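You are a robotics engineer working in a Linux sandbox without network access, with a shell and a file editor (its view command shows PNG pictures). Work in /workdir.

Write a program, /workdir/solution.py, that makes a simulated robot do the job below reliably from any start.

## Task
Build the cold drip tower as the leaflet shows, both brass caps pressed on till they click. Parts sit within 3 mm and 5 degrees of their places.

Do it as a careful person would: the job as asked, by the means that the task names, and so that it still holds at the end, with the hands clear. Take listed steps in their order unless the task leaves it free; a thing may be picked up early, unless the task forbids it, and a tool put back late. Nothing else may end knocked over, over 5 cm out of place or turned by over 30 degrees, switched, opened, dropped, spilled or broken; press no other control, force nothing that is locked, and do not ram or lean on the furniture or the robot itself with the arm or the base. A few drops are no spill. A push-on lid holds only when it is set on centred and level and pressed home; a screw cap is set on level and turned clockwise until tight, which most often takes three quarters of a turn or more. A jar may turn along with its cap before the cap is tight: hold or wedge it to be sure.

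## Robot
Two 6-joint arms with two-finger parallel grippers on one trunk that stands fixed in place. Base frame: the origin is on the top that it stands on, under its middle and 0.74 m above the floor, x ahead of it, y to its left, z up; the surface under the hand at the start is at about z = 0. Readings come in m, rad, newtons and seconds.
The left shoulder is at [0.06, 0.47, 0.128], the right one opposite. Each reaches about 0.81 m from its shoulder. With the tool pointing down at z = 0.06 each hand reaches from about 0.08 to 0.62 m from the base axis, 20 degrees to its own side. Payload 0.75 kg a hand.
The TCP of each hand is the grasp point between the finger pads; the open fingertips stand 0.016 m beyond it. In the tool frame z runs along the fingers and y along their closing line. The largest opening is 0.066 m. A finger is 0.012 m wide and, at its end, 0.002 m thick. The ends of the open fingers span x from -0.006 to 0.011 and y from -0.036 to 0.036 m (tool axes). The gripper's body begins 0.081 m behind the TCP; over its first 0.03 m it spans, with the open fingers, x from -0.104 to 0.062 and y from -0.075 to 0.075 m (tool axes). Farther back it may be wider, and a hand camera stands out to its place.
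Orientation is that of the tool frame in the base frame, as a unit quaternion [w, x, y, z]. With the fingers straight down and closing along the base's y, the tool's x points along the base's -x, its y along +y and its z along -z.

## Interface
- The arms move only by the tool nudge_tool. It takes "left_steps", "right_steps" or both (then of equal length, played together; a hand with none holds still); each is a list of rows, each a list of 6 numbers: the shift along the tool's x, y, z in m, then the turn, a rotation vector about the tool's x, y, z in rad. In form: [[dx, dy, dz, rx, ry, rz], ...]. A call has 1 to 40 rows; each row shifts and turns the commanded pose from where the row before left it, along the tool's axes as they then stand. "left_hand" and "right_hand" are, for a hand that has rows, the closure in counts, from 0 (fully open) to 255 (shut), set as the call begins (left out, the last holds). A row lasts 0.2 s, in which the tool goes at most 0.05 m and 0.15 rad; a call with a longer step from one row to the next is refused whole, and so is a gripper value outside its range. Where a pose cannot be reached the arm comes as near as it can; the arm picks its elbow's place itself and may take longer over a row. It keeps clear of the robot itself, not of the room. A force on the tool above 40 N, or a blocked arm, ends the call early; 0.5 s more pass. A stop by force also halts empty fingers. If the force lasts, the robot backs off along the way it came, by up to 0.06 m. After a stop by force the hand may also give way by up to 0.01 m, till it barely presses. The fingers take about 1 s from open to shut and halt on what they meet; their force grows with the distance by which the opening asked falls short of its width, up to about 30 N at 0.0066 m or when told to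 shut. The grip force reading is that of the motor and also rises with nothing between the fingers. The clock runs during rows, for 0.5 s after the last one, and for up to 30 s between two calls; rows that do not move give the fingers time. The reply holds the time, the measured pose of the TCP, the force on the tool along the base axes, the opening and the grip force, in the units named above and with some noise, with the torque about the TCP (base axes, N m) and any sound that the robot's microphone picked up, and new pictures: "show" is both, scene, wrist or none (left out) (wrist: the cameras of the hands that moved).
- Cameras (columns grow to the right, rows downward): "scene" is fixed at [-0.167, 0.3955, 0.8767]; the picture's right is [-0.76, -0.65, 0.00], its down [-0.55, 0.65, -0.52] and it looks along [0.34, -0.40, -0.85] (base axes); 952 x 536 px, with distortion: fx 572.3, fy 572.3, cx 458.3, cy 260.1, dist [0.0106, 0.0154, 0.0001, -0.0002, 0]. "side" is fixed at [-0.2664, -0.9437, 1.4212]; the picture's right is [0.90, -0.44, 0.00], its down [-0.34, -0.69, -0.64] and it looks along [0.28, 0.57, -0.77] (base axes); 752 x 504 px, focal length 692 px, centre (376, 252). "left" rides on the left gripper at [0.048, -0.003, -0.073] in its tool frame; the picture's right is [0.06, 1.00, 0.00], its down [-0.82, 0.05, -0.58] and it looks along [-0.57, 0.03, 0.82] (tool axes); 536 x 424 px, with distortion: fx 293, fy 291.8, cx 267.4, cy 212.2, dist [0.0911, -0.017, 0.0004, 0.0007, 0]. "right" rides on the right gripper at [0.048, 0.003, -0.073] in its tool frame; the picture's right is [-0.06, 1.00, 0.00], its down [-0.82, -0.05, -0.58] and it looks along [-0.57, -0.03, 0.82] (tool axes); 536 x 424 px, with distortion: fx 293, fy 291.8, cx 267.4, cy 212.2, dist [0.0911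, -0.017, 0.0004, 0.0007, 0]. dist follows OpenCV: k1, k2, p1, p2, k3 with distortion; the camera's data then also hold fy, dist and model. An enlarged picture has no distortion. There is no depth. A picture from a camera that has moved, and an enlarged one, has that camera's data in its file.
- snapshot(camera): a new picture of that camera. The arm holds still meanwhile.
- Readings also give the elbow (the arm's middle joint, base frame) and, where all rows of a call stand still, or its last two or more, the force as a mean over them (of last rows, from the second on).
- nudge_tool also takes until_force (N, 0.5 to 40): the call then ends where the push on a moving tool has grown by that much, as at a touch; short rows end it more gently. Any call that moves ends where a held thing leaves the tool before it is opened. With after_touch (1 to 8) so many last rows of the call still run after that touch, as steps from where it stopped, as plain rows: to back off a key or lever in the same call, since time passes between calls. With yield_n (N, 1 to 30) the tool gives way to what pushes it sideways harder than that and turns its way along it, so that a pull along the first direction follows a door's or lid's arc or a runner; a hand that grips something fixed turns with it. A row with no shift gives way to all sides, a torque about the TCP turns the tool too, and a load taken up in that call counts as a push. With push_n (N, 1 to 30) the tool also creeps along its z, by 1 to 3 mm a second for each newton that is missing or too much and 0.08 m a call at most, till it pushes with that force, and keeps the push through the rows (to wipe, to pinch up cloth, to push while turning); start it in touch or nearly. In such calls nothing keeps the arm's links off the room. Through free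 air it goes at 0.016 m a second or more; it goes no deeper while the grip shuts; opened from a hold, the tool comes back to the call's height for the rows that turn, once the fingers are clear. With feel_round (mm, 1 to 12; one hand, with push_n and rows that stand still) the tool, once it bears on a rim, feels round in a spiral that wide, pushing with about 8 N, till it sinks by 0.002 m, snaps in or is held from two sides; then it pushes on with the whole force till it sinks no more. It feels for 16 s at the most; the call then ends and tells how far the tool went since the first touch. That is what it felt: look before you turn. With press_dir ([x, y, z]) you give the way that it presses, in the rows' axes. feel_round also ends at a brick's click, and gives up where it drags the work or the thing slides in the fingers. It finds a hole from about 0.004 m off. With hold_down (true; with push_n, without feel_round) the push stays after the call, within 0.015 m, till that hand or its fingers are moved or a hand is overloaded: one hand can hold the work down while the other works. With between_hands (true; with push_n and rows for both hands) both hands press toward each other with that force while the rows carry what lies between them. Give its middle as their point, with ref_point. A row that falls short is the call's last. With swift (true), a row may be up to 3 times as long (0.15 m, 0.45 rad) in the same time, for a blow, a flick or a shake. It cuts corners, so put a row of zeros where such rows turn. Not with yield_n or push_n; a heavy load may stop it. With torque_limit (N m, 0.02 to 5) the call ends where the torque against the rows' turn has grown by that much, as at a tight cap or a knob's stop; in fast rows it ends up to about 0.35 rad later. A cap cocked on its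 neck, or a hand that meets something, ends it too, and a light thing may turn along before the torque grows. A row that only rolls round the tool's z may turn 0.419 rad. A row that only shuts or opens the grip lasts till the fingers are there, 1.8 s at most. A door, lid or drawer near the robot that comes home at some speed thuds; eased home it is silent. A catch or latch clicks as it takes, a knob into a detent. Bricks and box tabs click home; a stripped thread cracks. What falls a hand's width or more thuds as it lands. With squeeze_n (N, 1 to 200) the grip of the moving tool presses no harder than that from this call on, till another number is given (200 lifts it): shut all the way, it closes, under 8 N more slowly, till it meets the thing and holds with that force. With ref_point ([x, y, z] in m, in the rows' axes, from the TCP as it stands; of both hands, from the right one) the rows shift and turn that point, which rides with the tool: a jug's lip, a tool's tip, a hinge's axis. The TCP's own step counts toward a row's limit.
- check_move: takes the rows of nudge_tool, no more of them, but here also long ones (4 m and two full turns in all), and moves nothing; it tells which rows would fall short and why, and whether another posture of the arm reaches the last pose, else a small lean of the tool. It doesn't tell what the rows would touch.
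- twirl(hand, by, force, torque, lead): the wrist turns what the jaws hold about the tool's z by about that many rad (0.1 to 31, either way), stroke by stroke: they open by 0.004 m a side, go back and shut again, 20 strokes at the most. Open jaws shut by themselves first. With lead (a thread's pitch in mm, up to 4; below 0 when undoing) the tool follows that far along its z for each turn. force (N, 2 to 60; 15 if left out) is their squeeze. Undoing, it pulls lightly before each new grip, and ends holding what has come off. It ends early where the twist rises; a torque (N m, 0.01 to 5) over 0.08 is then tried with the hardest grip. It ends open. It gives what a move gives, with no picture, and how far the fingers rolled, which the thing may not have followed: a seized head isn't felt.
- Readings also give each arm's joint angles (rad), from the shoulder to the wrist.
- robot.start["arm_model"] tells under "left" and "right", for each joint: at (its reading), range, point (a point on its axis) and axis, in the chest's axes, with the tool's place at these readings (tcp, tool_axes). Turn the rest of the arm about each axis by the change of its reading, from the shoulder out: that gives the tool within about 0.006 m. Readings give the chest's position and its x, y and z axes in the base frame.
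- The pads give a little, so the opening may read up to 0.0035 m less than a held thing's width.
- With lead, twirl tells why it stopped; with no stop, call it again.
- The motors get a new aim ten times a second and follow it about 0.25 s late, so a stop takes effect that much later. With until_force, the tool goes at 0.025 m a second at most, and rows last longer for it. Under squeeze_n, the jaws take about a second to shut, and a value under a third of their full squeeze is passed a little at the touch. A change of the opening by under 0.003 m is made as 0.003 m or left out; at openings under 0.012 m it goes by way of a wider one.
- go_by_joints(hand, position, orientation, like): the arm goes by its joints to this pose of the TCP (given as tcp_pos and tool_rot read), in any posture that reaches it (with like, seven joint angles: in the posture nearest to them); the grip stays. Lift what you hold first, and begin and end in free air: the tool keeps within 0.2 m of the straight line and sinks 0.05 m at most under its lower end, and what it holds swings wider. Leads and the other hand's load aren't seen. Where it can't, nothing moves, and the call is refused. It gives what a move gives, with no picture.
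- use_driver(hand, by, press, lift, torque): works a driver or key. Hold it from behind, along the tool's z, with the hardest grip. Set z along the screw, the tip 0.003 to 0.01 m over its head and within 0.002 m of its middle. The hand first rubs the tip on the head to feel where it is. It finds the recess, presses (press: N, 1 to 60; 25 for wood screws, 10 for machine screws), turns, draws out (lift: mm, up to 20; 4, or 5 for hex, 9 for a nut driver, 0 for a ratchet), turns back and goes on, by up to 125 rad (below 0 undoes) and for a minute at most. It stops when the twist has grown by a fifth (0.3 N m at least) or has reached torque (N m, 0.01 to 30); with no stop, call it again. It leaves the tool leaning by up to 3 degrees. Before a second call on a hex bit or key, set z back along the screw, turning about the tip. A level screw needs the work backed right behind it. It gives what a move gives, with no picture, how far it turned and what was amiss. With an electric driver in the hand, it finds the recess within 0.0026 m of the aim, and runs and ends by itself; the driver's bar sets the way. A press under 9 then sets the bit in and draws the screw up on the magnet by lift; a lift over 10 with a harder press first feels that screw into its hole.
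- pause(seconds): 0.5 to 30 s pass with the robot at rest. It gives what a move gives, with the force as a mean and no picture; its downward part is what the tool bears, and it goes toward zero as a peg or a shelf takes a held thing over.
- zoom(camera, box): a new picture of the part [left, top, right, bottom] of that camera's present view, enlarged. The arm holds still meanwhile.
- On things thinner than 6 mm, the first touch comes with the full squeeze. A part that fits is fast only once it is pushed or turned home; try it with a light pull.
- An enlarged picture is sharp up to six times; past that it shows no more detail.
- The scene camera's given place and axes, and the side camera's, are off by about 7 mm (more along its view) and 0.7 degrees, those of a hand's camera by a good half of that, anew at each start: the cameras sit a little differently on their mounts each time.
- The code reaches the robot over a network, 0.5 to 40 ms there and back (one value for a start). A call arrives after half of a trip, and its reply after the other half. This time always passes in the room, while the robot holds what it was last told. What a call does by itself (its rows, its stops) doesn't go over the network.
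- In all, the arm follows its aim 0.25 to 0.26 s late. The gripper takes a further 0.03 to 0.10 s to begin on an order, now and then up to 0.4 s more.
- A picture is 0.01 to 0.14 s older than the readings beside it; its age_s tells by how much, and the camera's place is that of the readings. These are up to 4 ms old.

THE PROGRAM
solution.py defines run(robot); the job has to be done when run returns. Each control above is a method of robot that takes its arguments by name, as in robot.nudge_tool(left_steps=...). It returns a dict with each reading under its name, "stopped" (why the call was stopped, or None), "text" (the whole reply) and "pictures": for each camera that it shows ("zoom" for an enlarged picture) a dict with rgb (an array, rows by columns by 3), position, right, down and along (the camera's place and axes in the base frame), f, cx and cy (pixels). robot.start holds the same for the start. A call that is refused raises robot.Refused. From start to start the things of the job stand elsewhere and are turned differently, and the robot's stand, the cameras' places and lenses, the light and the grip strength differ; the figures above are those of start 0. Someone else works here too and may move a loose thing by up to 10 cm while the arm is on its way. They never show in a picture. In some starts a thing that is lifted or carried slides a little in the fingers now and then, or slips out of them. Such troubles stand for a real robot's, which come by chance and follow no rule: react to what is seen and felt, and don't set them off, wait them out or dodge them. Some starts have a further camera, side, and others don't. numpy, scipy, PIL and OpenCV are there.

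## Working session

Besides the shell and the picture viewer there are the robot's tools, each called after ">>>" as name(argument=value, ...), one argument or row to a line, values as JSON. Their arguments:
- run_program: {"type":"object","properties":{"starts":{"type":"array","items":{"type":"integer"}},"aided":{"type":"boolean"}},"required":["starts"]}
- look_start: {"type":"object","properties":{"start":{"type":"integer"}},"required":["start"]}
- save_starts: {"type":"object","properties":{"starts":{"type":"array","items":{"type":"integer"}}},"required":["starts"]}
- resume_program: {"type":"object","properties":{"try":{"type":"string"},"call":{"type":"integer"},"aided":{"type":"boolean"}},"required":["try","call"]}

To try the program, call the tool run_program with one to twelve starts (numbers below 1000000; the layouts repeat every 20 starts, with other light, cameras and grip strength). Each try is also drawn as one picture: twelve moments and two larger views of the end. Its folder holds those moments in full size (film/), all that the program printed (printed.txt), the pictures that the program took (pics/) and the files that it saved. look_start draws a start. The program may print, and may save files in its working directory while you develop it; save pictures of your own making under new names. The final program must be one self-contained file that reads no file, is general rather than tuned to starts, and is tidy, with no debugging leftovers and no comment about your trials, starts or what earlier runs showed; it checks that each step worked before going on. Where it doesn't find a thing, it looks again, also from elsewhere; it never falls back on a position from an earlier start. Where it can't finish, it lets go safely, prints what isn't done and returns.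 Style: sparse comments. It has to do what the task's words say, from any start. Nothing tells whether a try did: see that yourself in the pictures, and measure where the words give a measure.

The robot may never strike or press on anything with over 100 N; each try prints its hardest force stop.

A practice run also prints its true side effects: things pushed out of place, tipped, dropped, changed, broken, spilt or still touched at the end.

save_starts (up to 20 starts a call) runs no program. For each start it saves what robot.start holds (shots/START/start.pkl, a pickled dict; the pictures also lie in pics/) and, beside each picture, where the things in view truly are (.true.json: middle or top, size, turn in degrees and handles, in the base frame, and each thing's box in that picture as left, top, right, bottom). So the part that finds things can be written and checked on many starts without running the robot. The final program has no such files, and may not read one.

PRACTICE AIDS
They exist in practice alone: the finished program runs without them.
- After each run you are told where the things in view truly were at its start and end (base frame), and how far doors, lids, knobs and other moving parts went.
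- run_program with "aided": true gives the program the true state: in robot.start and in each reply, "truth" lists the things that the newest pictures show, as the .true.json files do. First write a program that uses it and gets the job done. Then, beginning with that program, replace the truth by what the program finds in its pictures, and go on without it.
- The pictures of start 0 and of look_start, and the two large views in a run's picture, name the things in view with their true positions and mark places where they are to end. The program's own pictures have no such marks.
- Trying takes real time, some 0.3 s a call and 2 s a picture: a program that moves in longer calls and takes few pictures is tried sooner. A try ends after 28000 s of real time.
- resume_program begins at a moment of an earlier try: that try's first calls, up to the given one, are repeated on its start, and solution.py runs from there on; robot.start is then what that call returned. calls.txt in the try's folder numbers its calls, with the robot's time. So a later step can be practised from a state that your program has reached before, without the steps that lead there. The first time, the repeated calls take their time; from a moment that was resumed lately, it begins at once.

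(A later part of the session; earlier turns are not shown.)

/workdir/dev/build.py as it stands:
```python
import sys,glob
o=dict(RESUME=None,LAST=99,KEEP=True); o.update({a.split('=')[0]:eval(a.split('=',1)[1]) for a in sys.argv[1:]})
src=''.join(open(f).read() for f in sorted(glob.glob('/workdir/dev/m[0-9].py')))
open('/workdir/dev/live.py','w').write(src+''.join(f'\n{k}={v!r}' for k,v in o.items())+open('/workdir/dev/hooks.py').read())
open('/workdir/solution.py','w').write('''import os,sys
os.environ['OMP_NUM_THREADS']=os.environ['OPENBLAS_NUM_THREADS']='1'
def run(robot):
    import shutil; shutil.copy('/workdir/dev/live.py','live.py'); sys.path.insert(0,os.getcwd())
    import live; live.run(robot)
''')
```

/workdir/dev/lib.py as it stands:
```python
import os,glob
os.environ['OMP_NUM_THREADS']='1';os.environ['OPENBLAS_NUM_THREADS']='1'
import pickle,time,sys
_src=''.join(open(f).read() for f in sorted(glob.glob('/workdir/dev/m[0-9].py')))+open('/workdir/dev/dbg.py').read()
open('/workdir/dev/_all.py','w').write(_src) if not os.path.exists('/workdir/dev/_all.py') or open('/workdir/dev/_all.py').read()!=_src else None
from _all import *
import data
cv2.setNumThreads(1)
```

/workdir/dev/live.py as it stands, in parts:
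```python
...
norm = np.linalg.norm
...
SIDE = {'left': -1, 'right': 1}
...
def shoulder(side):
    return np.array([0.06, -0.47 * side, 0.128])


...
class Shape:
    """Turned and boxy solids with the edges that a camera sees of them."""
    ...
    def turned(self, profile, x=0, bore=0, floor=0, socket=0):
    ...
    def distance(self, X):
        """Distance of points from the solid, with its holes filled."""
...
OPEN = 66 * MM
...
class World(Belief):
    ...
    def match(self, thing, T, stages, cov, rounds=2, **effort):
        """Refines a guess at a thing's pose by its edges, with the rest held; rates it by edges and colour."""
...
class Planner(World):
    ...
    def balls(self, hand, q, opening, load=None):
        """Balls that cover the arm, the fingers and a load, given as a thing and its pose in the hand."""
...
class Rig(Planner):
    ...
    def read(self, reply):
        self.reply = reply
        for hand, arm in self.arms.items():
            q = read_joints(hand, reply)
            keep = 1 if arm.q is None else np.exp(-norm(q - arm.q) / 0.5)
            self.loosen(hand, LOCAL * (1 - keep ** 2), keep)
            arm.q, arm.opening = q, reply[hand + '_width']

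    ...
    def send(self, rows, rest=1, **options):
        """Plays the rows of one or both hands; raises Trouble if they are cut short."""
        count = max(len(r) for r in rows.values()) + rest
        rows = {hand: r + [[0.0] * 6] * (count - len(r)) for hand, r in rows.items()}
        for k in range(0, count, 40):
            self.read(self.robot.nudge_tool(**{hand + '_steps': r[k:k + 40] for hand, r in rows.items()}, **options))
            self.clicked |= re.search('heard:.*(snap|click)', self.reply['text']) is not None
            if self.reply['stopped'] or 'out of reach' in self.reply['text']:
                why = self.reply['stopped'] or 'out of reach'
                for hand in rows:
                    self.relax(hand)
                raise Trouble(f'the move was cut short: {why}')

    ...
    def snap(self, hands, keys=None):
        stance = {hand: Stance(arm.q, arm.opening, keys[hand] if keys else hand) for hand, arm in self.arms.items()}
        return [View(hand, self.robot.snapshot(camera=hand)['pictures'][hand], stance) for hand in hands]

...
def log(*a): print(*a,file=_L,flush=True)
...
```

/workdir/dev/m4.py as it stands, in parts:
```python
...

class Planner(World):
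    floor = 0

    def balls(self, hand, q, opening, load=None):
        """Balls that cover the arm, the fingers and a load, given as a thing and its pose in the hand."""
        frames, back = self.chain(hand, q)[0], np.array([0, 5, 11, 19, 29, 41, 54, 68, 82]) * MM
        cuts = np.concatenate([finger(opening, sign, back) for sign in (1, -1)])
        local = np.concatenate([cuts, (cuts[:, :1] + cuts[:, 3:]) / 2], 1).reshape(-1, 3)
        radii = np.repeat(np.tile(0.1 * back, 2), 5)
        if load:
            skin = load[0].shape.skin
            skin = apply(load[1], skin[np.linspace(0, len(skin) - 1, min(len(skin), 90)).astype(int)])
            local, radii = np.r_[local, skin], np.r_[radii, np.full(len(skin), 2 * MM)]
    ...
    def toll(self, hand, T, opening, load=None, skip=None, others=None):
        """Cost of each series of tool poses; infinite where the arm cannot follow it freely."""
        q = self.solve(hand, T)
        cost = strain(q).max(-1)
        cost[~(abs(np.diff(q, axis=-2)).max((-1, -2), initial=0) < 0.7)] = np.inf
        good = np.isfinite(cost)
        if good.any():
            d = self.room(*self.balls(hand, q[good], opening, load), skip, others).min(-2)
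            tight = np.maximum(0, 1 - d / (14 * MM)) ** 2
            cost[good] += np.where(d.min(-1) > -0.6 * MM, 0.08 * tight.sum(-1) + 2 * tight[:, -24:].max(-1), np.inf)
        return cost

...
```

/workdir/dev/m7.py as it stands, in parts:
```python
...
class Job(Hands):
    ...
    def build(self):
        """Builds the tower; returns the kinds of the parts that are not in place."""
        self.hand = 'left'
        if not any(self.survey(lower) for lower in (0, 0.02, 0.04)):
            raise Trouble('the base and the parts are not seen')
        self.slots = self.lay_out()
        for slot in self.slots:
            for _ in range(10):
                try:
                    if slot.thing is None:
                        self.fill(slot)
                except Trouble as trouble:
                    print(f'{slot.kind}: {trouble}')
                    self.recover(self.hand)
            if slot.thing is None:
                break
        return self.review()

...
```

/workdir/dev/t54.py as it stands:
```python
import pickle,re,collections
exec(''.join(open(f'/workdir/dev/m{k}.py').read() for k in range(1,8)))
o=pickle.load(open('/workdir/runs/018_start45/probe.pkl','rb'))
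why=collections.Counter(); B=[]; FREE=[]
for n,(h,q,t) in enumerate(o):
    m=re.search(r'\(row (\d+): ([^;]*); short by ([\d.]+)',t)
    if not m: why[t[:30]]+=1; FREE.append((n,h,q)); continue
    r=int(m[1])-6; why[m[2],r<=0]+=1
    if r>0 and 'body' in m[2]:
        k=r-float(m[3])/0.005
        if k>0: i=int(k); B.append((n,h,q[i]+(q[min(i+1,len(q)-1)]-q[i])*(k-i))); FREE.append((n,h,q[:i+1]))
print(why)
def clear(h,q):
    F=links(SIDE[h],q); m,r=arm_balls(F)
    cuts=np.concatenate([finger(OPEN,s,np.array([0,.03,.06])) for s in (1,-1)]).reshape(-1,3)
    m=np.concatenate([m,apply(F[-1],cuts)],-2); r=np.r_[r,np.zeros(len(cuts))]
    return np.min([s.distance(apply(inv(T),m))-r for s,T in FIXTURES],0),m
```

```bash
cd /workdir/dev; export OMP_NUM_THREADS=1 OPENBLAS_NUM_THREADS=1; cat > t57.py <<'E'
exec(open('t54.py').read())
P=Planner()
M=[(P.balls(h,q,OPEN),h) for n,h,q in B if n<800]; Fm=[(P.balls(h,q[-1],OPEN),h) for n,h,q in FREE if n<800 and n not in {b[0] for b in B}]
for prof in ([(110,0),(110,25),(78,25),(78,190)],[(120,0),(120,95),(78,95),(78,190)],[(120,0),(120,90),(60,90),(60,190)],[(120,0),(120,85),(108,85),(108,98),(60,98),(60,190)],[(125,0),(125,60),(118,60),(118,90),(60,90),(60,190)]):
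    S=Shape().turned(prof)
    f=lambda M:[(S.distance(m-shoulder(SIDE[h])*[1,1,0])-r).min()*1e3 for (m,r),h in M]
    print(prof,np.percentile(f(M),[0,5,25,50,75,95,100]).round(),np.percentile(f(Fm),[0,5,25]).round())
E
python3 t57.py; cat t44.py
```

```text
Counter({'every row is in reach': 582, ("the arm would meet the robot's body", False): 513, ('the arm would meet the other arm', True): 5})
[(110, 0), (110, 25), (78, 25), (78, 190)] [-57. -38. -13.   6.  16.  26.  40.] [-58. -38. -29.]
[(120, 0), (120, 95), (78, 95), (78, 190)] [-57. -38. -18. -13.  -9.  -5.   1.] [-58. -38. -29.]
[(120, 0), (120, 90), (60, 90), (60, 190)] [-46. -24. -14. -11.  -7.  -4.   1.] [-40. -29. -17.]
[(120, 0), (120, 85), (108, 85), (108, 98), (60, 98), (60, 190)] [-46. -24. -14.  -9.  -6.  -2.   2.] [-40. -29. -17.]
[(125, 0), (125, 60), (118, 60), (118, 90), (60, 90), (60, 190)] [-46. -23. -14. -10.  -6.  -3.  -0.] [-40. -29. -17.]
# offline planner test with a perfect fake robot
from lib import *
import _all
LOG=[]
_all.log=lambda *a:None; _all.f1=lambda *a:''; _all.print=lambda *a:LOG.append(' '.join(map(str,a)))
class Fake(Job):
    def __init__(s,B):
        s.__dict__.update(B.__dict__); s.arms={h:Arm(h) for h in SIDE}; s.base=s.things[0]; s.clicked=False; s.seen=[]; s.reply={'left_ft_force':0,'right_ft_force':0}; s.rows=0; s.worst=(1,''); s.stale=False; s.hand='left'
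        for h,a in s.arms.items(): a.q=a.aim=survey_posture(h,*SURVEY[-1]); a.opening=OPEN
        for t in s.things: t.shape=SHAPES[t.kind]
        for t in s.loose(): s.settle(t)
    def follow(s,paths,learn=True,**o):
        for h,p in paths.items():
            a=s.arms[h]; s.rows+=len(p)
            if h+'_hand' in o: a.opening=np.interp(o[h+'_hand'],[0,60,120,180,220,255],[66,50,35,19,10,0])*MM
            a.q=a.aim=p[-1]
    def grip(s,h,o): s.arms[h].opening=o
    def holds(s,h,t): s.arms[h].opening=GRIPS[t.kind][0]*MM; return True
    def look(s,*a): return []
    def press(s,h,seat): s.clicked=True; s.steer(h,seat,0)
    def take(s,h,t,G): LOG.append(f'{t.kind[:4]}{h[0].upper()}{np.arctan2(G[:3,2]@np.cross([0,0,1],G[:3,1])*-1,-G[2,2]):.1f}'); Job.take(s,h,t,G)
    def set_down(s,h,Ts): Ts=list(Ts); T=Ts[0]; LOG.append(f'>{(T[:2,3]*1e3).round()}{lean(T):.0f}'.replace(' ','').replace('.',',')); Job.set_down(s,h,Ts)
    def survey(s,l): return True
    def rescan(s,*a): raise KeyError('rescan')
    def lookout(s,*a):
        r=Job.lookout(s,*a)
        if r is None: LOG.append('!obs')
        return r
if __name__=='__main__':
  for st in [int(x) for x in sys.argv[1:]]:
    J=Fake(pickle.load(open(f'/tmp/W{st}.pkl','rb'))); t0=time.time(); LOG.clear(); J.slots=J.lay_out()
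    try:
        LOG.append(str(J.build()))
    except (Trouble,KeyError) as e: LOG.append(f'FAILED {e}')
    out=[]
    for l in LOG:
        if len(l)>18 and l in out: continue
        out.append(l)
    print(st,' '.join(f'<{l}>' if len(l)>18 else l for l in out),J.rows,round(time.time()-t0),flush=True)
```

```bash
cd /workdir/dev; python3 - <<'E'
s=open('m4.py').read()
s=s.replace("[(110, 0), (110, 25), (78, 25), (78, 190)]","[(114, 0), (114, 86), (78, 86), (78, 190)]")
s=s.replace("""class Planner(World):
    floor = 0
""","""class Planner(World):
    floor = 0
    # Postures of the arms at which this step went wrong before
    shunned = ()
""")
s=s.replace("""        cost[~(abs(np.diff(q, axis=-2)).max((-1, -2), initial=0) < 0.7)] = np.inf
""","""        cost[~(abs(np.diff(q, axis=-2)).max((-1, -2), initial=0) < 0.7)] = np.inf
        for postures in self.shunned:
            cost += 6 * np.fmax(0, 1 - norm(q - postures[hand], axis=-1).min(-1) / 0.35)
""")
open('m4.py','w').write(s)
s=open('m7.py').read()
s=s.replace("""        for slot in self.slots:
            for _ in range(10):""","""        for slot in self.slots:
            self.shunned = []
            for _ in range(10):""")
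s=s.replace("""                    print(f'{slot.kind}: {trouble}')
""","""                    print(f'{slot.kind}: {trouble}')
                    self.shunned.append({hand: arm.q for hand, arm in self.arms.items()})
""")
open('m7.py','w').write(s)
E
cat lib.py | head -20; ls /tmp/W*.pkl | wc -l; export OMP_NUM_THREADS=1 OPENBLAS_NUM_THREADS=1; (python3 t44.py 25 > /tmp/o1 2>&1 & python3 t44.py 28 > /tmp/o2 2>&1; wait); cat /tmp/o1 /tmp/o2; awk '{print $1,$2,$4}' ../runs/015_start43/calls.txt | sed -n 290,400p | sed 's/nudge_tool/n/;s/snapshot/S/' | tr '\n' ';'; ls ../runs/015_start43/pics | tail -70 | grep png | tr '\n' ' '
```

```text
import os,glob
os.environ['OMP_NUM_THREADS']='1';os.environ['OPENBLAS_NUM_THREADS']='1'
import pickle,time,sys
_src=''.join(open(f).read() for f in sorted(glob.glob('/workdir/dev/m[0-9].py')))+open('/workdir/dev/dbg.py').read()
open('/workdir/dev/_all.py','w').write(_src) if not os.path.exists('/workdir/dev/_all.py') or open('/workdir/dev/_all.py').read()!=_src else None
from _all import *
import data
cv2.setNumThreads(1)
20
25 caraL0.3 whitR0.5 darkL0.5 darkL0.2 deckR0.3 chamL0.9 plunL0.5 blacL0.5 paleR0.5 paleR0.2 deckL0.5 capL0.5 capR0.5 glasR0.5 needR0.5 blueR0.5 [] 1487 18
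28 caraL0.3 whitL0.3 darkL0.3 darkL0.3 deckR0.5 chamL-0.5 plunL0.3 blacL0.5 paleR0.5 paleR0.3 deckL0.3 capR0.5 capL0.3 glasR0.5 needR0.7 blueR0.5 [] 1428 15
290 473.9 S;291 479.6 n;292 479.6 S;293 482.3 n;294 482.3 S;295 484.6 n;296 486.3 n;297 488.0 n;298 489.6 n;299 493.8 n;300 493.9 S;301 493.9 S;302 497.2 n;303 498.4 n;304 498.4 S;305 498.5 S;306 500.8 n;307 501.9 n;308 502.9 n;309 503.8 n;310 504.8 n;311 505.7 n;312 506.6 n;313 507.6 n;314 508.9 n;315 510.5 n;316 513.0 n;317 513.0 S;318 518.5 n;319 518.5 S;320 521.0 n;321 522.4 n;322 523.5 n;323 525.5 n;324 525.5 S;325 526.8 n;326 529.1 n;327 531.3 n;328 531.3 S;329 533.9 n;330 533.9 S;331 536.1 n;332 537.1 n;333 539.2 n;334 541.2 n;335 542.3 n;336 546.0 n;337 546.0 S;338 546.1 S;339 548.9 n;340 550.0 n;341 550.0 S;342 550.1 S;343 552.2 n;344 553.4 n;345 554.4 n;346 555.3 n;347 556.2 n;348 557.6 n;349 558.7 n;350 560.7 n;351 560.7 S;352 560.8 S;353 565.0 n;354 565.1 S;355 568.0 n;356 568.0 S;357 570.2 n;358 572.1 n;359 574.1 n;360 576.0 n;361 579.4 n;362 579.5 S;363 579.5 S;364 582.0 n;365 583.2 n;366 583.2 S;367 583.3 S;368 585.7 n;369 586.9 n;370 587.8 n;371 588.7 n;372 589.7 n;373 590.6 n;374 592.0 n;375 593.1 n;376 595.1 n;377 595.2 S;378 595.2 S;379 600.6 n;380 600.6 S;381 603.3 n;382 603.3 S;383 605.5 n;384 606.4 n;385 608.2 n;386 610.1 n;387 611.6 n;388 616.4 n;389 616.5 S;390 616.5 S;391 619.6 n;392 620.8 n;393 620.8 S;394 620.9 S;395 623.4 n;396 624.5 n;397 625.4 n;398 626.6 n;399 628.5 n;400 628.6 S;419_right.png 421_right.png 423_right.png 431_left.png 432_right.png 435_left.png 436_right.png 442_left.png 443_right.png 445_right.png 447_right.png 455_left.png 456_right.png 459_left.png 460_right.png 467_left.png 468_right.png 473_left.png 474_right.png 477_right.png 479_right.png 485_left.png 486_right.png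 489_left.png 490_right.png 494_left.png 495_right.png 500_left.png 501_right.png 505_left.png 507_left.png 509_left.png 512_right.png 514_right.png 516_right.png 
```

```bash
cd /workdir/runs/015_start43; grep -n snapshot calls.txt | awk '{print $1}' | cut -d: -f2 > /tmp/a; ls pics | grep png | grep -v "^000" | paste /tmp/a - | awk '$1>=290 && $1<=353' | tr '\n' ';'
```

```text
290	327_right.png;292	329_left.png;294	331_left.png;300	338_left.png;301	339_right.png;304	342_left.png;305	343_right.png;317	355_left.png;319	357_left.png;324	363_left.png;328	367_left.png;330	369_left.png;337	376_left.png;338	377_right.png;341	381_left.png;342	382_right.png;351	391_left.png;352	392_right.png;
```

```bash
cd /workdir/runs/015_start43/pics; python3 - <<'E'
import cv2,numpy as np
ims=[(255*(cv2.imread(f'{n}.png')/255.)**0.7).astype(np.uint8) for n in '342_left 343_right 355_left 381_left 382_right 392_right'.split()]
cv2.imwrite('/workdir/v/a.png',np.vstack([np.hstack(ims[:3]),np.hstack(ims[3:])]))
E
grep -h "pressed" /workdir/runs/01[1-4]*/log.txt | sort | cut -c1-60 | head -50 | tr '\n' ';'
```

```text
(no output)
```

View /workdir/v/a.png

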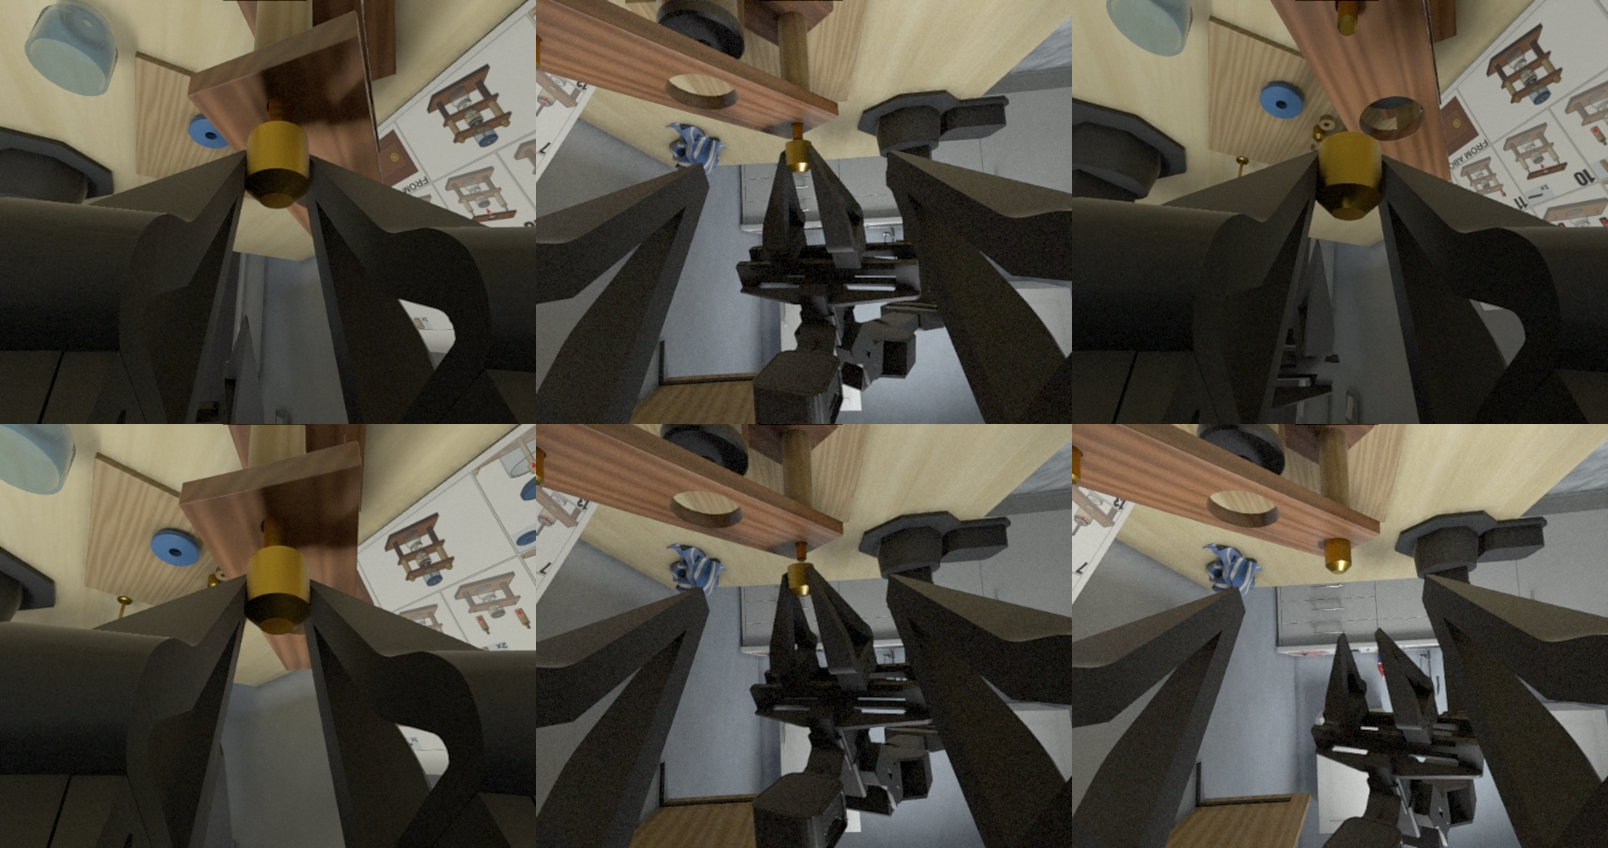

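```bash
cd /workdir/dev; python3 build.py
```

```text
(no output)
```

>>> run_program(
  starts=[65,68,51,54,55,56,77,66],
)

```text
start 65: the program ran to its end; ended at 725 s after 462 calls; force stops 0; side effects: none; picture: runs/019_start65/film.png
truly, at the start (base frame, m): drip tower base middle [0.305, -0.037, 0.017], turned 89.0 degrees; long dark post middle [0.368, 0.33, 0.064], turned -90.0 degrees; short pale post middle [0.368, -0.31, 0.057], turned -90.0 degrees; wooden deck middle [0.436, 0.265, 0.015], turned -90.0 degrees; long dark post middle [0.368, 0.27, 0.064], turned -90.0 degrees; short pale post middle [0.368, -0.37, 0.057], turned -90.0 degrees; wooden deck middle [0.48, -0.399, 0.011], turned 60.0 degrees; glass carafe middle [0.363, 0.17, 0.04], turned -90.0 degrees; white carafe lid middle [0.258, 0.132, 0.017], turned 47.0 degrees; amber coffee chamber middle [0.228, 0.431, 0.024], turned 0.0 degrees; filter plunger middle [0.308, 0.312, 0.037], turned -25.0 degrees; black chamber lid middle [0.183, 0.304, 0.009], turned -45.0 degrees; blue water glass middle [0.173, -0.142, 0.03], turned -64.0 degrees; drip needle middle [0.337, -0.232, 0.051], turned -11.0 degrees; blue lid middle [0.263, -0.404, 0.017], turned 134.0 degrees; brass cap middle [0.436, 0.142, 0.021], turned -90.0 degrees
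truly, at the end (base frame, m): drip tower base middle [0.305, -0.037, 0.017], turned 89.0 degrees; long dark post middle [0.307, 0.035, 0.074], turned -117.0 degrees; short pale post middle [0.304, -0.108, 0.161], turned -57.0 degrees; wooden deck middle [0.305, -0.037, 0.189], turned -91.0 degrees; long dark post middle [0.304, -0.109, 0.074], turned -139.0 degrees; short pale post middle [0.307, 0.034, 0.161], turned -27.0 degrees; wooden deck middle [0.306, -0.037, 0.109], turned 89.0 degrees; glass carafe middle [0.305, -0.037, 0.044], turned -108.0 degrees; white carafe lid middle [0.306, -0.036, 0.075], turned 12.0 degrees; amber coffee chamber middle [0.306, -0.037, 0.129], turned -156.0 degrees; filter plunger middle [0.306, -0.038, 0.145], turned -72.0 degrees; black chamber lid middle [0.306, -0.038, 0.157], turned 79.0 degrees; blue water glass middle [0.305, -0.036, 0.212], turned -140.0 degrees; drip needle middle [0.304, -0.036, 0.219], turned 35.0 degrees; blue lid middle [0.305, -0.036, 0.243], turned 76.0 degrees; brass cap middle [0.307, 0.034, 0.205], turned -126.0 degrees
glass: the glass is not where it was
The tower is built and both caps have clicked.

start 68: the program ran to its end; ended at 672 s after 447 calls; force stops 0; side effects: none; picture: runs/019_start68/film.png
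truly, at the start (base frame, m): drip tower base middle [0.249, 0.031, 0.017], turned -42.0 degrees; long dark post middle [0.318, 0.38, 0.064], turned -90.0 degrees; short pale post middle [0.318, -0.26, 0.057], turned -90.0 degrees; wooden deck middle [0.407, 0.375, 0.015], turned -107.0 degrees; long dark post middle [0.318, 0.32, 0.064], turned -90.0 degrees; short pale post middle [0.318, -0.32, 0.057], turned -90.0 degrees; wooden deck middle [0.415, -0.336, 0.014], turned -91.0 degrees; glass carafe middle [0.287, 0.222, 0.04], turned -168.0 degrees; white carafe lid middle [0.174, 0.274, 0.017], turned 59.0 degrees; amber coffee chamber middle [0.221, 0.479, 0.024], turned 1.0 degrees; filter plunger middle [0.243, 0.295, 0.037], turned -90.0 degrees; black chamber lid middle [0.101, 0.263, 0.007], turned -82.0 degrees; blue water glass middle [0.214, -0.128, 0.04], turned 31.0 degrees; drip needle middle [0.376, -0.113, 0.051], turned -55.0 degrees; blue lid middle [0.254, -0.261, 0.017], turned 75.0 degrees; brass cap middle [0.364, 0.212, 0.021], turned -95.0 degrees
truly, at the end (base frame, m): drip tower base middle [0.249, 0.031, 0.017], turned -42.0 degrees; long dark post middle [0.302, -0.017, 0.074], turned -133.0 degrees; short pale post middle [0.195, 0.08, 0.161], turned 24.0 degrees; wooden deck middle [0.248, 0.031, 0.189], turned 138.0 degrees; long dark post middle [0.195, 0.079, 0.074], turned -147.0 degrees; short pale post middle [0.302, -0.017, 0.161], turned -55.0 degrees; wooden deck middle [0.249, 0.031, 0.109], turned -42.0 degrees; glass carafe middle [0.25, 0.032, 0.044], turned 170.0 degrees; white carafe lid middle [0.25, 0.031, 0.075], turned 111.0 degrees; amber coffee chamber middle [0.249, 0.03, 0.129], turned -167.0 degrees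; filter plunger middle [0.249, 0.029, 0.145], turned -124.0 degrees; black chamber lid middle [0.249, 0.03, 0.157], turned 22.0 degrees; blue water glass middle [0.247, 0.031, 0.212], turned 7.0 degrees; drip needle middle [0.247, 0.031, 0.219], turned -63.0 degrees; blue lid middle [0.247, 0.03, 0.243], turned 46.0 degrees; brass cap middle [0.195, 0.08, 0.205], turned -144.0 degrees
The tower is built and both caps have clicked.

start 51: the program ran to its end; ended at 653 s after 437 calls; force stops 0; side effects: none; picture: runs/019_start51/film.png
truly, at the start (base frame, m): drip tower base middle [0.265, -0.014, 0.017], turned -64.0 degrees; long dark post middle [0.361, 0.339, 0.064], turned -88.0 degrees; short pale post middle [0.368, -0.31, 0.057], turned -90.0 degrees; wooden deck middle [0.432, 0.277, 0.015], turned -88.0 degrees; long dark post middle [0.364, 0.279, 0.064], turned -88.0 degrees; short pale post middle [0.368, -0.37, 0.057], turned -90.0 degrees; wooden deck middle [0.436, -0.305, 0.015], turned -90.0 degrees; glass carafe middle [0.362, 0.179, 0.04], turned -88.0 degrees; white carafe lid middle [0.183, 0.223, 0.012], turned 179.0 degrees; amber coffee chamber middle [0.296, 0.313, 0.037], turned -89.0 degrees; filter plunger middle [0.291, 0.227, 0.037], turned -88.0 degrees; black chamber lid middle [0.211, 0.299, 0.017], turned 103.0 degrees; blue water glass middle [0.268, -0.22, 0.04], turned -90.0 degrees; drip needle middle [0.33, -0.378, 0.051], turned -173.0 degrees; blue lid middle [0.268, -0.33, 0.017], turned -90.0 degrees; brass cap middle [0.39, 0.107, 0.01], turned -1.0 degrees
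truly, at the end (base frame, m): drip tower base middle [0.265, -0.014, 0.017], turned -64.0 degrees; long dark post middle [0.296, -0.078, 0.074], turned -106.0 degrees; short pale post middle [0.233, 0.051, 0.161], turned -56.0 degrees; wooden deck middle [0.265, -0.014, 0.109], turned -64.0 degrees; long dark post middle [0.233, 0.051, 0.074], turned -124.0 degrees; short pale post middle [0.296, -0.078, 0.161], turned -58.0 degrees; wooden deck middle [0.265, -0.013, 0.189], turned -64.0 degrees; glass carafe middle [0.264, -0.014, 0.044], turned -106.0 degrees; white carafe lid middle [0.264, -0.014, 0.075], turned -79.0 degrees; amber coffee chamber middle [0.265, -0.014, 0.129], turned -111.0 degrees; filter plunger middle [0.265, -0.015, 0.145], turned -76.0 degrees; black chamber lid middle [0.264, -0.014, 0.157], turned 156.0 degrees; blue water glass middle [0.265, -0.013, 0.212], turned -112.0 degrees; drip needle middle [0.265, -0.013, 0.219], turned -138.0 degrees; blue lid middle [0.264, -0.013, 0.243], turned -138.0 degrees; brass cap middle [0.296, -0.078, 0.205], turned -26.0 degrees
The tower is built and both caps have clicked.

start 54: the program ran to its end; ended at 674 s after 442 calls; force stops 0; side effects: none; picture: runs/019_start54/film.png
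truly, at the start (base frame, m): drip tower base middle [0.23, -0.007, 0.017], turned -99.0 degrees; long dark post middle [0.368, 0.33, 0.064], turned -90.0 degrees; short pale post middle [0.368, -0.31, 0.057], turned -90.0 degrees; wooden deck middle [0.465, 0.315, 0.015], turned 109.0 degrees; long dark post middle [0.368, 0.27, 0.064], turned -90.0 degrees; short pale post middle [0.368, -0.37, 0.057], turned -90.0 degrees; wooden deck middle [0.436, -0.305, 0.015], turned -90.0 degrees; glass carafe middle [0.363, 0.17, 0.04], turned -90.0 degrees; white carafe lid middle [0.191, 0.24, 0.013], turned 72.0 degrees; amber coffee chamber middle [0.305, 0.428, 0.024], turned -3.0 degrees; filter plunger middle [0.307, 0.258, 0.037], turned -172.0 degrees; black chamber lid middle [0.216, 0.327, 0.017], turned -126.0 degrees; blue water glass middle [0.177, -0.158, 0.03], turned 89.0 degrees; drip needle middle [0.278, -0.393, 0.051], turned -95.0 degrees; blue lid middle [0.267, -0.294, 0.017], turned -124.0 degrees; brass cap middle [0.306, 0.162, 0.021], turned 151.0 degrees
truly, at the end (base frame, m): drip tower base middle [0.23, -0.007, 0.017], turned -99.0 degrees; long dark post middle [0.218, -0.078, 0.074], turned -179.0 degrees; short pale post middle [0.218, -0.078, 0.161], turned -55.0 degrees; wooden deck middle [0.229, -0.007, 0.109], turned 80.0 degrees; long dark post middle [0.241, 0.064, 0.074], turned -125.0 degrees; short pale post middle [0.241, 0.065, 0.161], turned -42.0 degrees; wooden deck middle [0.229, -0.007, 0.189], turned -99.0 degrees; glass carafe middle [0.23, -0.008, 0.044], turned -123.0 degrees; white carafe lid middle [0.23, -0.007, 0.075], turned -178.0 degrees; amber coffee chamber middle [0.229, -0.007, 0.129], turned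 86.0 degrees; filter plunger middle [0.229, -0.007, 0.145], turned 163.0 degrees; black chamber lid middle [0.229, -0.007, 0.157], turned -56.0 degrees; blue water glass middle [0.23, -0.007, 0.212], turned 53.0 degrees; drip needle middle [0.23, -0.007, 0.219], turned 23.0 degrees; blue lid middle [0.23, -0.007, 0.243], turned -135.0 degrees; brass cap middle [0.218, -0.078, 0.205], turned 146.0 degrees
The tower is built and both caps have clicked.

start 55: the program ran to its end; ended at 655 s after 438 calls; force stops 0; side effects: none; picture: runs/019_start55/film.png
truly, at the start (base frame, m): drip tower base middle [0.329, -0.068, 0.017], turned -10.0 degrees; long dark post middle [0.368, 0.33, 0.064], turned -90.0 degrees; short pale post middle [0.368, -0.31, 0.057], turned -90.0 degrees; wooden deck middle [0.436, 0.265, 0.015], turned -90.0 degrees; long dark post middle [0.368, 0.27, 0.064], turned -90.0 degrees; short pale post middle [0.368, -0.37, 0.057], turned -90.0 degrees; wooden deck middle [0.461, -0.367, 0.015], turned -111.0 degrees; glass carafe middle [0.378, 0.103, 0.037], turned 28.0 degrees; white carafe lid middle [0.267, 0.182, 0.017], turned -81.0 degrees; amber coffee chamber middle [0.293, 0.325, 0.037], turned -90.0 degrees; filter plunger middle [0.293, 0.245, 0.037], turned -90.0 degrees; black chamber lid middle [0.205, 0.268, 0.017], turned 158.0 degrees; blue water glass middle [0.268, -0.22, 0.04], turned -90.0 degrees; drip needle middle [0.325, -0.222, 0.051], turned -8.0 degrees; blue lid middle [0.279, -0.304, 0.017], turned -96.0 degrees; brass cap middle [0.441, 0.118, 0.021], turned 96.0 degrees
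truly, at the end (base frame, m): drip tower base middle [0.329, -0.068, 0.017], turned -10.0 degrees; long dark post middle [0.399, -0.081, 0.074], turned -88.0 degrees; short pale post middle [0.258, -0.056, 0.161], turned -52.0 degrees; wooden deck middle [0.328, -0.069, 0.109], turned -10.0 degrees; long dark post middle [0.258, -0.056, 0.074], turned -131.0 degrees; short pale post middle [0.4, -0.081, 0.161], turned -64.0 degrees; wooden deck middle [0.329, -0.068, 0.189], turned 170.0 degrees; glass carafe middle [0.328, -0.068, 0.044], turned 51.0 degrees; white carafe lid middle [0.328, -0.068, 0.075], turned -77.0 degrees; amber coffee chamber middle [0.327, -0.069, 0.129], turned -158.0 degrees; filter plunger middle [0.327, -0.069, 0.145], turned -70.0 degrees; black chamber lid middle [0.328, -0.069, 0.157], turned -139.0 degrees; blue water glass middle [0.33, -0.069, 0.212], turned -52.0 degrees; drip needle middle [0.33, -0.069, 0.219], turned 26.0 degrees; blue lid middle [0.33, -0.07, 0.243], turned -16.0 degrees; brass cap middle [0.258, -0.056, 0.205], turned 37.0 degrees
The tower is built and both caps have clicked.

start 56: the program ran to its end; ended at 733 s after 465 calls; force stops 0; side effects: none; picture: runs/019_start56/film.png
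truly, at the start (base frame, m): drip tower base middle [0.306, -0.084, 0.017], turned 179.0 degrees; long dark post middle [0.368, 0.33, 0.064], turned -90.0 degrees; short pale post middle [0.368, -0.31, 0.057], turned -90.0 degrees; wooden deck middle [0.436, 0.265, 0.015], turned -90.0 degrees; long dark post middle [0.368, 0.27, 0.064], turned -90.0 degrees; short pale post middle [0.368, -0.37, 0.057], turned -90.0 degrees; wooden deck middle [0.462, -0.38, 0.015], turned -60.0 degrees; glass carafe middle [0.379, 0.124, 0.04], turned -32.0 degrees; white carafe lid middle [0.226, 0.141, 0.017], turned -125.0 degrees; amber coffee chamber middle [0.293, 0.325, 0.037], turned -90.0 degrees; filter plunger middle [0.293, 0.245, 0.037], turned -90.0 degrees; black chamber lid middle [0.189, 0.285, 0.013], turned -53.0 degrees; blue water glass middle [0.141, -0.044, 0.03], turned -47.0 degrees; drip needle middle [0.295, -0.394, 0.051], turned 167.0 degrees; blue lid middle [0.268, -0.33, 0.017], turned -90.0 degrees; brass cap middle [0.371, 0.236, 0.021], turned -87.0 degrees
truly, at the end (base frame, m): drip tower base middle [0.306, -0.084, 0.017], turned 179.0 degrees; long dark post middle [0.378, -0.086, 0.074], turned -99.0 degrees; short pale post middle [0.234, -0.082, 0.161], turned -47.0 degrees; wooden deck middle [0.306, -0.084, 0.189], turned 179.0 degrees; long dark post middle [0.234, -0.083, 0.074], turned -119.0 degrees; short pale post middle [0.378, -0.085, 0.161], turned -66.0 degrees; wooden deck middle [0.306, -0.085, 0.109], turned 179.0 degrees; glass carafe middle [0.307, -0.084, 0.044], turned -43.0 degrees; white carafe lid middle [0.306, -0.085, 0.075], turned -162.0 degrees; amber coffee chamber middle [0.306, -0.085, 0.129], turned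 -88.0 degrees; filter plunger middle [0.305, -0.085, 0.145], turned -72.0 degrees; black chamber lid middle [0.305, -0.085, 0.157], turned 66.0 degrees; blue water glass middle [0.306, -0.084, 0.212], turned 2.0 degrees; drip needle middle [0.306, -0.085, 0.219], turned 165.0 degrees; blue lid middle [0.305, -0.084, 0.243], turned -141.0 degrees; brass cap middle [0.234, -0.082, 0.205], turned -102.0 degrees
The tower is built and both caps have clicked.

start 77: the program ran to its end; ended at 670 s after 442 calls; force stops 0; side effects: none; picture: runs/019_start77/film.png
truly, at the start (base frame, m): drip tower base middle [0.304, -0.001, 0.017], turned -31.0 degrees; long dark post middle [0.368, 0.33, 0.064], turned -90.0 degrees; short pale post middle [0.368, -0.31, 0.057], turned -90.0 degrees; wooden deck middle [0.436, 0.265, 0.015], turned -90.0 degrees; long dark post middle [0.368, 0.27, 0.064], turned -90.0 degrees; short pale post middle [0.368, -0.37, 0.057], turned -90.0 degrees; wooden deck middle [0.436, -0.305, 0.015], turned -90.0 degrees; glass carafe middle [0.363, 0.17, 0.04], turned -90.0 degrees; white carafe lid middle [0.282, 0.167, 0.017], turned -92.0 degrees; amber coffee chamber middle [0.293, 0.325, 0.037], turned -90.0 degrees; filter plunger middle [0.293, 0.245, 0.037], turned -90.0 degrees; black chamber lid middle [0.178, 0.217, 0.007], turned -95.0 degrees; blue water glass middle [0.158, -0.157, 0.03], turned 66.0 degrees; drip needle middle [0.329, -0.205, 0.051], turned 126.0 degrees; blue lid middle [0.268, -0.33, 0.017], turned -90.0 degrees; brass cap middle [0.447, 0.117, 0.021], turned 103.0 degrees
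truly, at the end (base frame, m): drip tower base middle [0.304, -0.001, 0.017], turned -31.0 degrees; long dark post middle [0.243, 0.036, 0.074], turned -139.0 degrees; short pale post middle [0.365, -0.039, 0.161], turned -65.0 degrees; wooden deck middle [0.303, -0.001, 0.189], turned -31.0 degrees; long dark post middle [0.366, -0.039, 0.074], turned -135.0 degrees; short pale post middle [0.242, 0.036, 0.161], turned -12.0 degrees; wooden deck middle [0.305, -0.001, 0.109], turned 149.0 degrees; glass carafe middle [0.305, -0.002, 0.044], turned -102.0 degrees; white carafe lid middle [0.305, -0.002, 0.075], turned -94.0 degrees; amber coffee chamber middle [0.305, -0.002, 0.129], turned -131.0 degrees; filter plunger middle [0.305, -0.001, 0.145], turned -86.0 degrees; black chamber lid middle [0.306, -0.002, 0.157], turned 26.0 degrees; blue water glass middle [0.303, -0.002, 0.212], turned 20.0 degrees; drip needle middle [0.303, -0.002, 0.219], turned 111.0 degrees; blue lid middle [0.303, -0.002, 0.243], turned 16.0 degrees; brass cap middle [0.242, 0.036, 0.205], turned 39.0 degrees
The tower is built and both caps have clicked.

start 66: the program ran to its end; ended at 793 s after 488 calls; force stops 0; side effects: none; picture: runs/019_start66/film.png
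truly, at the start (base frame, m): drip tower base middle [0.256, -0.118, 0.017], turned -169.0 degrees; long dark post middle [0.368, 0.23, 0.064], turned -90.0 degrees; short pale post middle [0.368, -0.41, 0.057], turned -90.0 degrees; wooden deck middle [0.436, 0.165, 0.015], turned -90.0 degrees; long dark post middle [0.368, 0.17, 0.064], turned -90.0 degrees; short pale post middle [0.368, -0.47, 0.057], turned -90.0 degrees; wooden deck middle [0.436, -0.405, 0.015], turned -90.0 degrees; glass carafe middle [0.363, 0.07, 0.04], turned -90.0 degrees; white carafe lid middle [0.279, 0.065, 0.017], turned -46.0 degrees; amber coffee chamber middle [0.302, 0.257, 0.037], turned 22.0 degrees; filter plunger middle [0.304, 0.157, 0.037], turned 34.0 degrees; black chamber lid middle [0.182, 0.229, 0.009], turned 30.0 degrees; blue water glass middle [0.156, -0.241, 0.03], turned 61.0 degrees; drip needle middle [0.331, -0.373, 0.051], turned -93.0 degrees; blue lid middle [0.271, -0.408, 0.017], turned 82.0 degrees; brass cap middle [0.45, -0.003, 0.01], turned -4.0 degrees
truly, at the end (base frame, m): drip tower base middle [0.256, -0.118, 0.017], turned -169.0 degrees; long dark post middle [0.327, -0.105, 0.074], turned -147.0 degrees; short pale post middle [0.185, -0.132, 0.161], turned 9.0 degrees; wooden deck middle [0.255, -0.118, 0.189], turned 10.0 degrees; long dark post middle [0.185, -0.131, 0.074], turned 154.0 degrees; short pale post middle [0.326, -0.105, 0.161], turned -26.0 degrees; wooden deck middle [0.257, -0.118, 0.109], turned 11.0 degrees; glass carafe middle [0.256, -0.118, 0.044], turned -161.0 degrees; white carafe lid middle [0.256, -0.119, 0.075], turned -42.0 degrees; amber coffee chamber middle [0.257, -0.119, 0.129], turned -65.0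 degrees; filter plunger middle [0.256, -0.119, 0.145], turned 32.0 degrees; black chamber lid middle [0.257, -0.119, 0.157], turned 130.0 degrees; blue water glass middle [0.256, -0.118, 0.212], turned 10.0 degrees; drip needle middle [0.256, -0.118, 0.219], turned -78.0 degrees; blue lid middle [0.256, -0.119, 0.243], turned 45.0 degrees; brass cap middle [0.185, -0.132, 0.205], turned 118.0 degrees
deck: the deck is not where it was
The tower is built and both caps have clicked.
```

```bash
cd /workdir/runs; ls 019_start55 | grep -v "^l[0-9]" | tr '\n' ' '; ls 019_start55/film | tr '\n' ' '; echo; grep -h "TROUBLE\|RESCAN\|rescanned\|NO LOOK\|REVIEW\|find \|probe\|!!" 019_*/log.txt | grep -v snap | cut -c1-230; grep -h pressed 019_*/log.txt | tr '\n' ' '; cat > ../dev/t58.py <<'E'
import re,glob,sys,collections,numpy as np
S=collections.defaultdict(list); ST=collections.Counter(); L=collections.defaultdict(list)
for f in sum([glob.glob(f'/workdir/runs/{p}*/log.txt') for p in sys.argv[1:]],[]):
    for l in open(f):
        if l.startswith('FILL'): kind=' '.join(l.split(' call')[0].split()[2:])
        if 'stir' in l[:9]: ST[kind]+=1
        m=re.match(r'   (steer|stir).*-> \[([^\]]*)\]',l)
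        if m: last=[float(x) for x in m[2].split()]
        m=re.match(r' SITS (\w+) ([a-z ]+) \[(.*)\] ([\d.]+) ([-\d.]+)',l)
        if m: S[m[2]].append([float(x) for x in m[3].split()]+[float(m[4]),float(m[5])]+last)
for k,a in S.items():
    a=np.array(a); r=np.hypot(a[:,0],a[:,1]); print(f'{k:10s} n{len(a)} r med {np.median(r):.1f} max {r.max():.1f} | last steer r med {np.median(np.hypot(a[:,5],a[:,6])):.1f} max {np.hypot(a[:,5],a[:,6]).max():.1f} z {a[:,7].min():.1f}..{a[:,7].max():.1f} | diff {np.median(np.hypot(*(a[:,:2]-a[:,5:7]).T)):.1f} | z {a[:,2].min():.1f}..{a[:,2].max():.1f} lean max {a[:,3].max()} sup min {a[:,4].min()} stirs {ST[k]}')
E
python3 ../dev/t58.py 019
```

```text
__pycache__ calls.txt film film.png live.py log.txt pics printed.txt solution.py state0.pkl state1.pkl state10.pkl state11.pkl state12.pkl state13.pkl state14.pkl state15.pkl state2.pkl state3.pkl state4.pkl state5.pkl state6.pkl state7.pkl state8.pkl state9.pkl 00_0s.png 01_27s.png 02_81s.png 03_104s.png 04_134s.png 05_168s.png 06_217s.png 07_273s.png 08_345s.png 09_431s.png 10_536s.png 11_655s.png 
REVIEW [] caraf0.36 white0.57 dark 0.47 dark 0.72 deck0.77 chamb0.63 plung0.40 black0.63 pale 0.85 pale 0.79 deck0.59 cap0.60 cap0.56 glass0.55 needl0.58 blue 0.66
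REVIEW [] caraf0.36 white0.52 dark 0.73 dark 0.75 deck0.73 chamb0.60 plung-1.00 black0.53 pale 0.77 pale 0.85 deck0.57 cap0.46 cap0.49 glass0.48 needl0.54 blue 0.61
REVIEW [] caraf0.41 white0.72 dark 0.80 dark 0.89 deck0.68 chamb0.66 plung0.44 black0.66 pale 0.71 pale 0.69 deck0.66 cap0.61 cap0.70 glass0.56 needl0.57 blue 0.62
REVIEW [] caraf0.34 white0.68 dark 0.73 dark 0.93 deck0.70 chamb0.64 plung0.42 black0.67 pale 0.69 pale 0.67 deck0.70 cap0.62 cap0.69 glass0.57 needl0.54 blue 0.60
  TROUBLE the glass is not where it was
 RESCAN ['glass']
    probe glass 0.17 ('[308.2 -36.3 239.7]', 152)
    find glass 1.02 ('[128.6 -97.9 0.8]', 1)
 rescanned; missing [] [('blue lid', '[259.5 -406.3 9.5]', 2), ('needle', '[334.9 -234.7 10.3]', 0), ('glass', '[128.9 -98.1 0.4]', 0)]
REVIEW [] caraf0.44 white0.68 dark 0.62 dark 0.76 deck0.76 chamb0.63 plung0.40 black0.60 pale 0.77 pale 0.82 deck0.61 cap0.54 cap0.48 glass0.53 needl0.58 blue 0.65
  TROUBLE the deck is not where it was
 RESCAN ['deck']
    probe deck 0.00 ('[245.3 -111.1 182.1]', 9)
    find deck 1.04 ('[422.2 128.4 9.7]', 0)
 rescanned; missing [] [('blue lid', '[271.3 -401.3 9.5]', 1), ('glass', '[154.5 -235.7 0.4]', 0), ('needle', '[331.0 -365.7 10.7]', 0), ('cap', '[446.4 16.5 9.7]', 90), ('cap', '[331.7 -424.9 10.5]', 0), ('deck', '[422.4 128.5 9.
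REVIEW [] caraf0.45 white0.72 dark 0.77 dark 0.91 deck0.68 chamb0.71 plung0.49 black0.66 pale 0.79 pale 0.69 deck0.70 cap0.64 cap0.69 glass0.57 needl0.57 blue 0.64
REVIEW [] caraf0.35 white0.69 dark 0.73 dark 0.82 deck0.77 chamb0.67 plung0.48 black0.62 pale 0.81 pale 0.75 deck0.69 cap0.63 cap0.67 glass0.56 needl0.55 blue 0.65
REVIEW [] caraf0.47 white0.74 dark 0.65 dark 0.81 deck0.77 chamb0.71 plung0.51 black0.65 pale 0.76 pale 0.72 deck0.67 cap0.65 cap0.58 glass0.57 needl0.57 blue 0.63
   pressed True [0.2 0.8 0.4]    pressed True [0.6 -1.0 -0.1]    pressed True [-0.8 0.8 -0.5]    pressed True [1.1 -0.4 -1.0]    pressed True [1.0 0.2 0.7]    pressed True [0.2 0.0 -0.2]    pressed True [0.3 0.1 -1.1]    pressed True [-0.9 -1.7 0.6]    pressed True [-0.5 -3.1 -3.2]    pressed True [0.5 -0.2 -1.4]    pressed True [0.5 0.7 -0.8]    pressed True [0.0 0.4 0.6]    pressed True [1.0 -0.9 0.3]    pressed True [-0.0 0.2 0.4]    pressed True [-0.1 1.2 -0.1]    pressed True [2.8 -1.5 -2.0] carafe     n8 r med 0.7 max 1.0 | last steer r med 1.0 max 1.4 z 0.2..0.6 | diff 0.3 | z -0.4..0.3 lean max 0.6 sup min 0.33 stirs 0
white lid  n8 r med 0.5 max 1.1 | last steer r med 0.5 max 1.1 z 0.1..1.0 | diff 0.3 | z -0.0..0.6 lean max 0.6 sup min 0.66 stirs 1
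dark post  n16 r med 0.5 max 0.7 | last steer r med 0.7 max 2.3 z -0.4..0.9 | diff 0.5 | z -0.2..0.6 lean max 0.5 sup min 0.6 stirs 0
deck       n16 r med 0.6 max 0.8 | last steer r med 0.9 max 1.6 z -0.6..1.1 | diff 0.5 | z -1.0..0.3 lean max 0.4 sup min 0.7 stirs 1
chamber    n8 r med 0.7 max 1.4 | last steer r med 1.2 max 2.9 z 0.1..0.9 | diff 0.9 | z -0.1..0.2 lean max 0.5 sup min 0.57 stirs 1
plunger    n8 r med 1.4 max 2.0 | last steer r med 1.4 max 2.2 z 0.8..1.2 | diff 0.5 | z 0.1..1.2 lean max 2.2 sup min 0.57 stirs 0
black lid  n8 r med 0.3 max 0.4 | last steer r med 1.0 max 3.0 z 0.4..2.0 | diff 1.0 | z -0.1..0.2 lean max 0.3 sup min 0.71 stirs 3
pale post  n16 r med 0.6 max 1.1 | last steer r med 1.0 max 2.8 z -0.5..0.6 | diff 1.0 | z -0.2..0.6 lean max 0.4 sup min 0.61 stirs 2
glass      n8 r med 0.8 max 1.3 | last steer r med 1.0 max 2.4 z -0.0..1.0 | diff 0.8 | z 0.1..0.6 lean max 0.9 sup min 0.46 stirs 0
needle     n8 r med 0.6 max 1.4 | last steer r med 0.6 max 2.7 z 0.6..1.1 | diff 0.4 | z 0.1..0.5 lean max 0.2 sup min 0.58 stirs 1
blue lid   n8 r med 0.2 max 0.5 | last steer r med 0.8 max 2.2 z 0.2..1.1 | diff 0.6 | z -0.2..0.4 lean max 0.4 sup min 0.73 stirs 1
```

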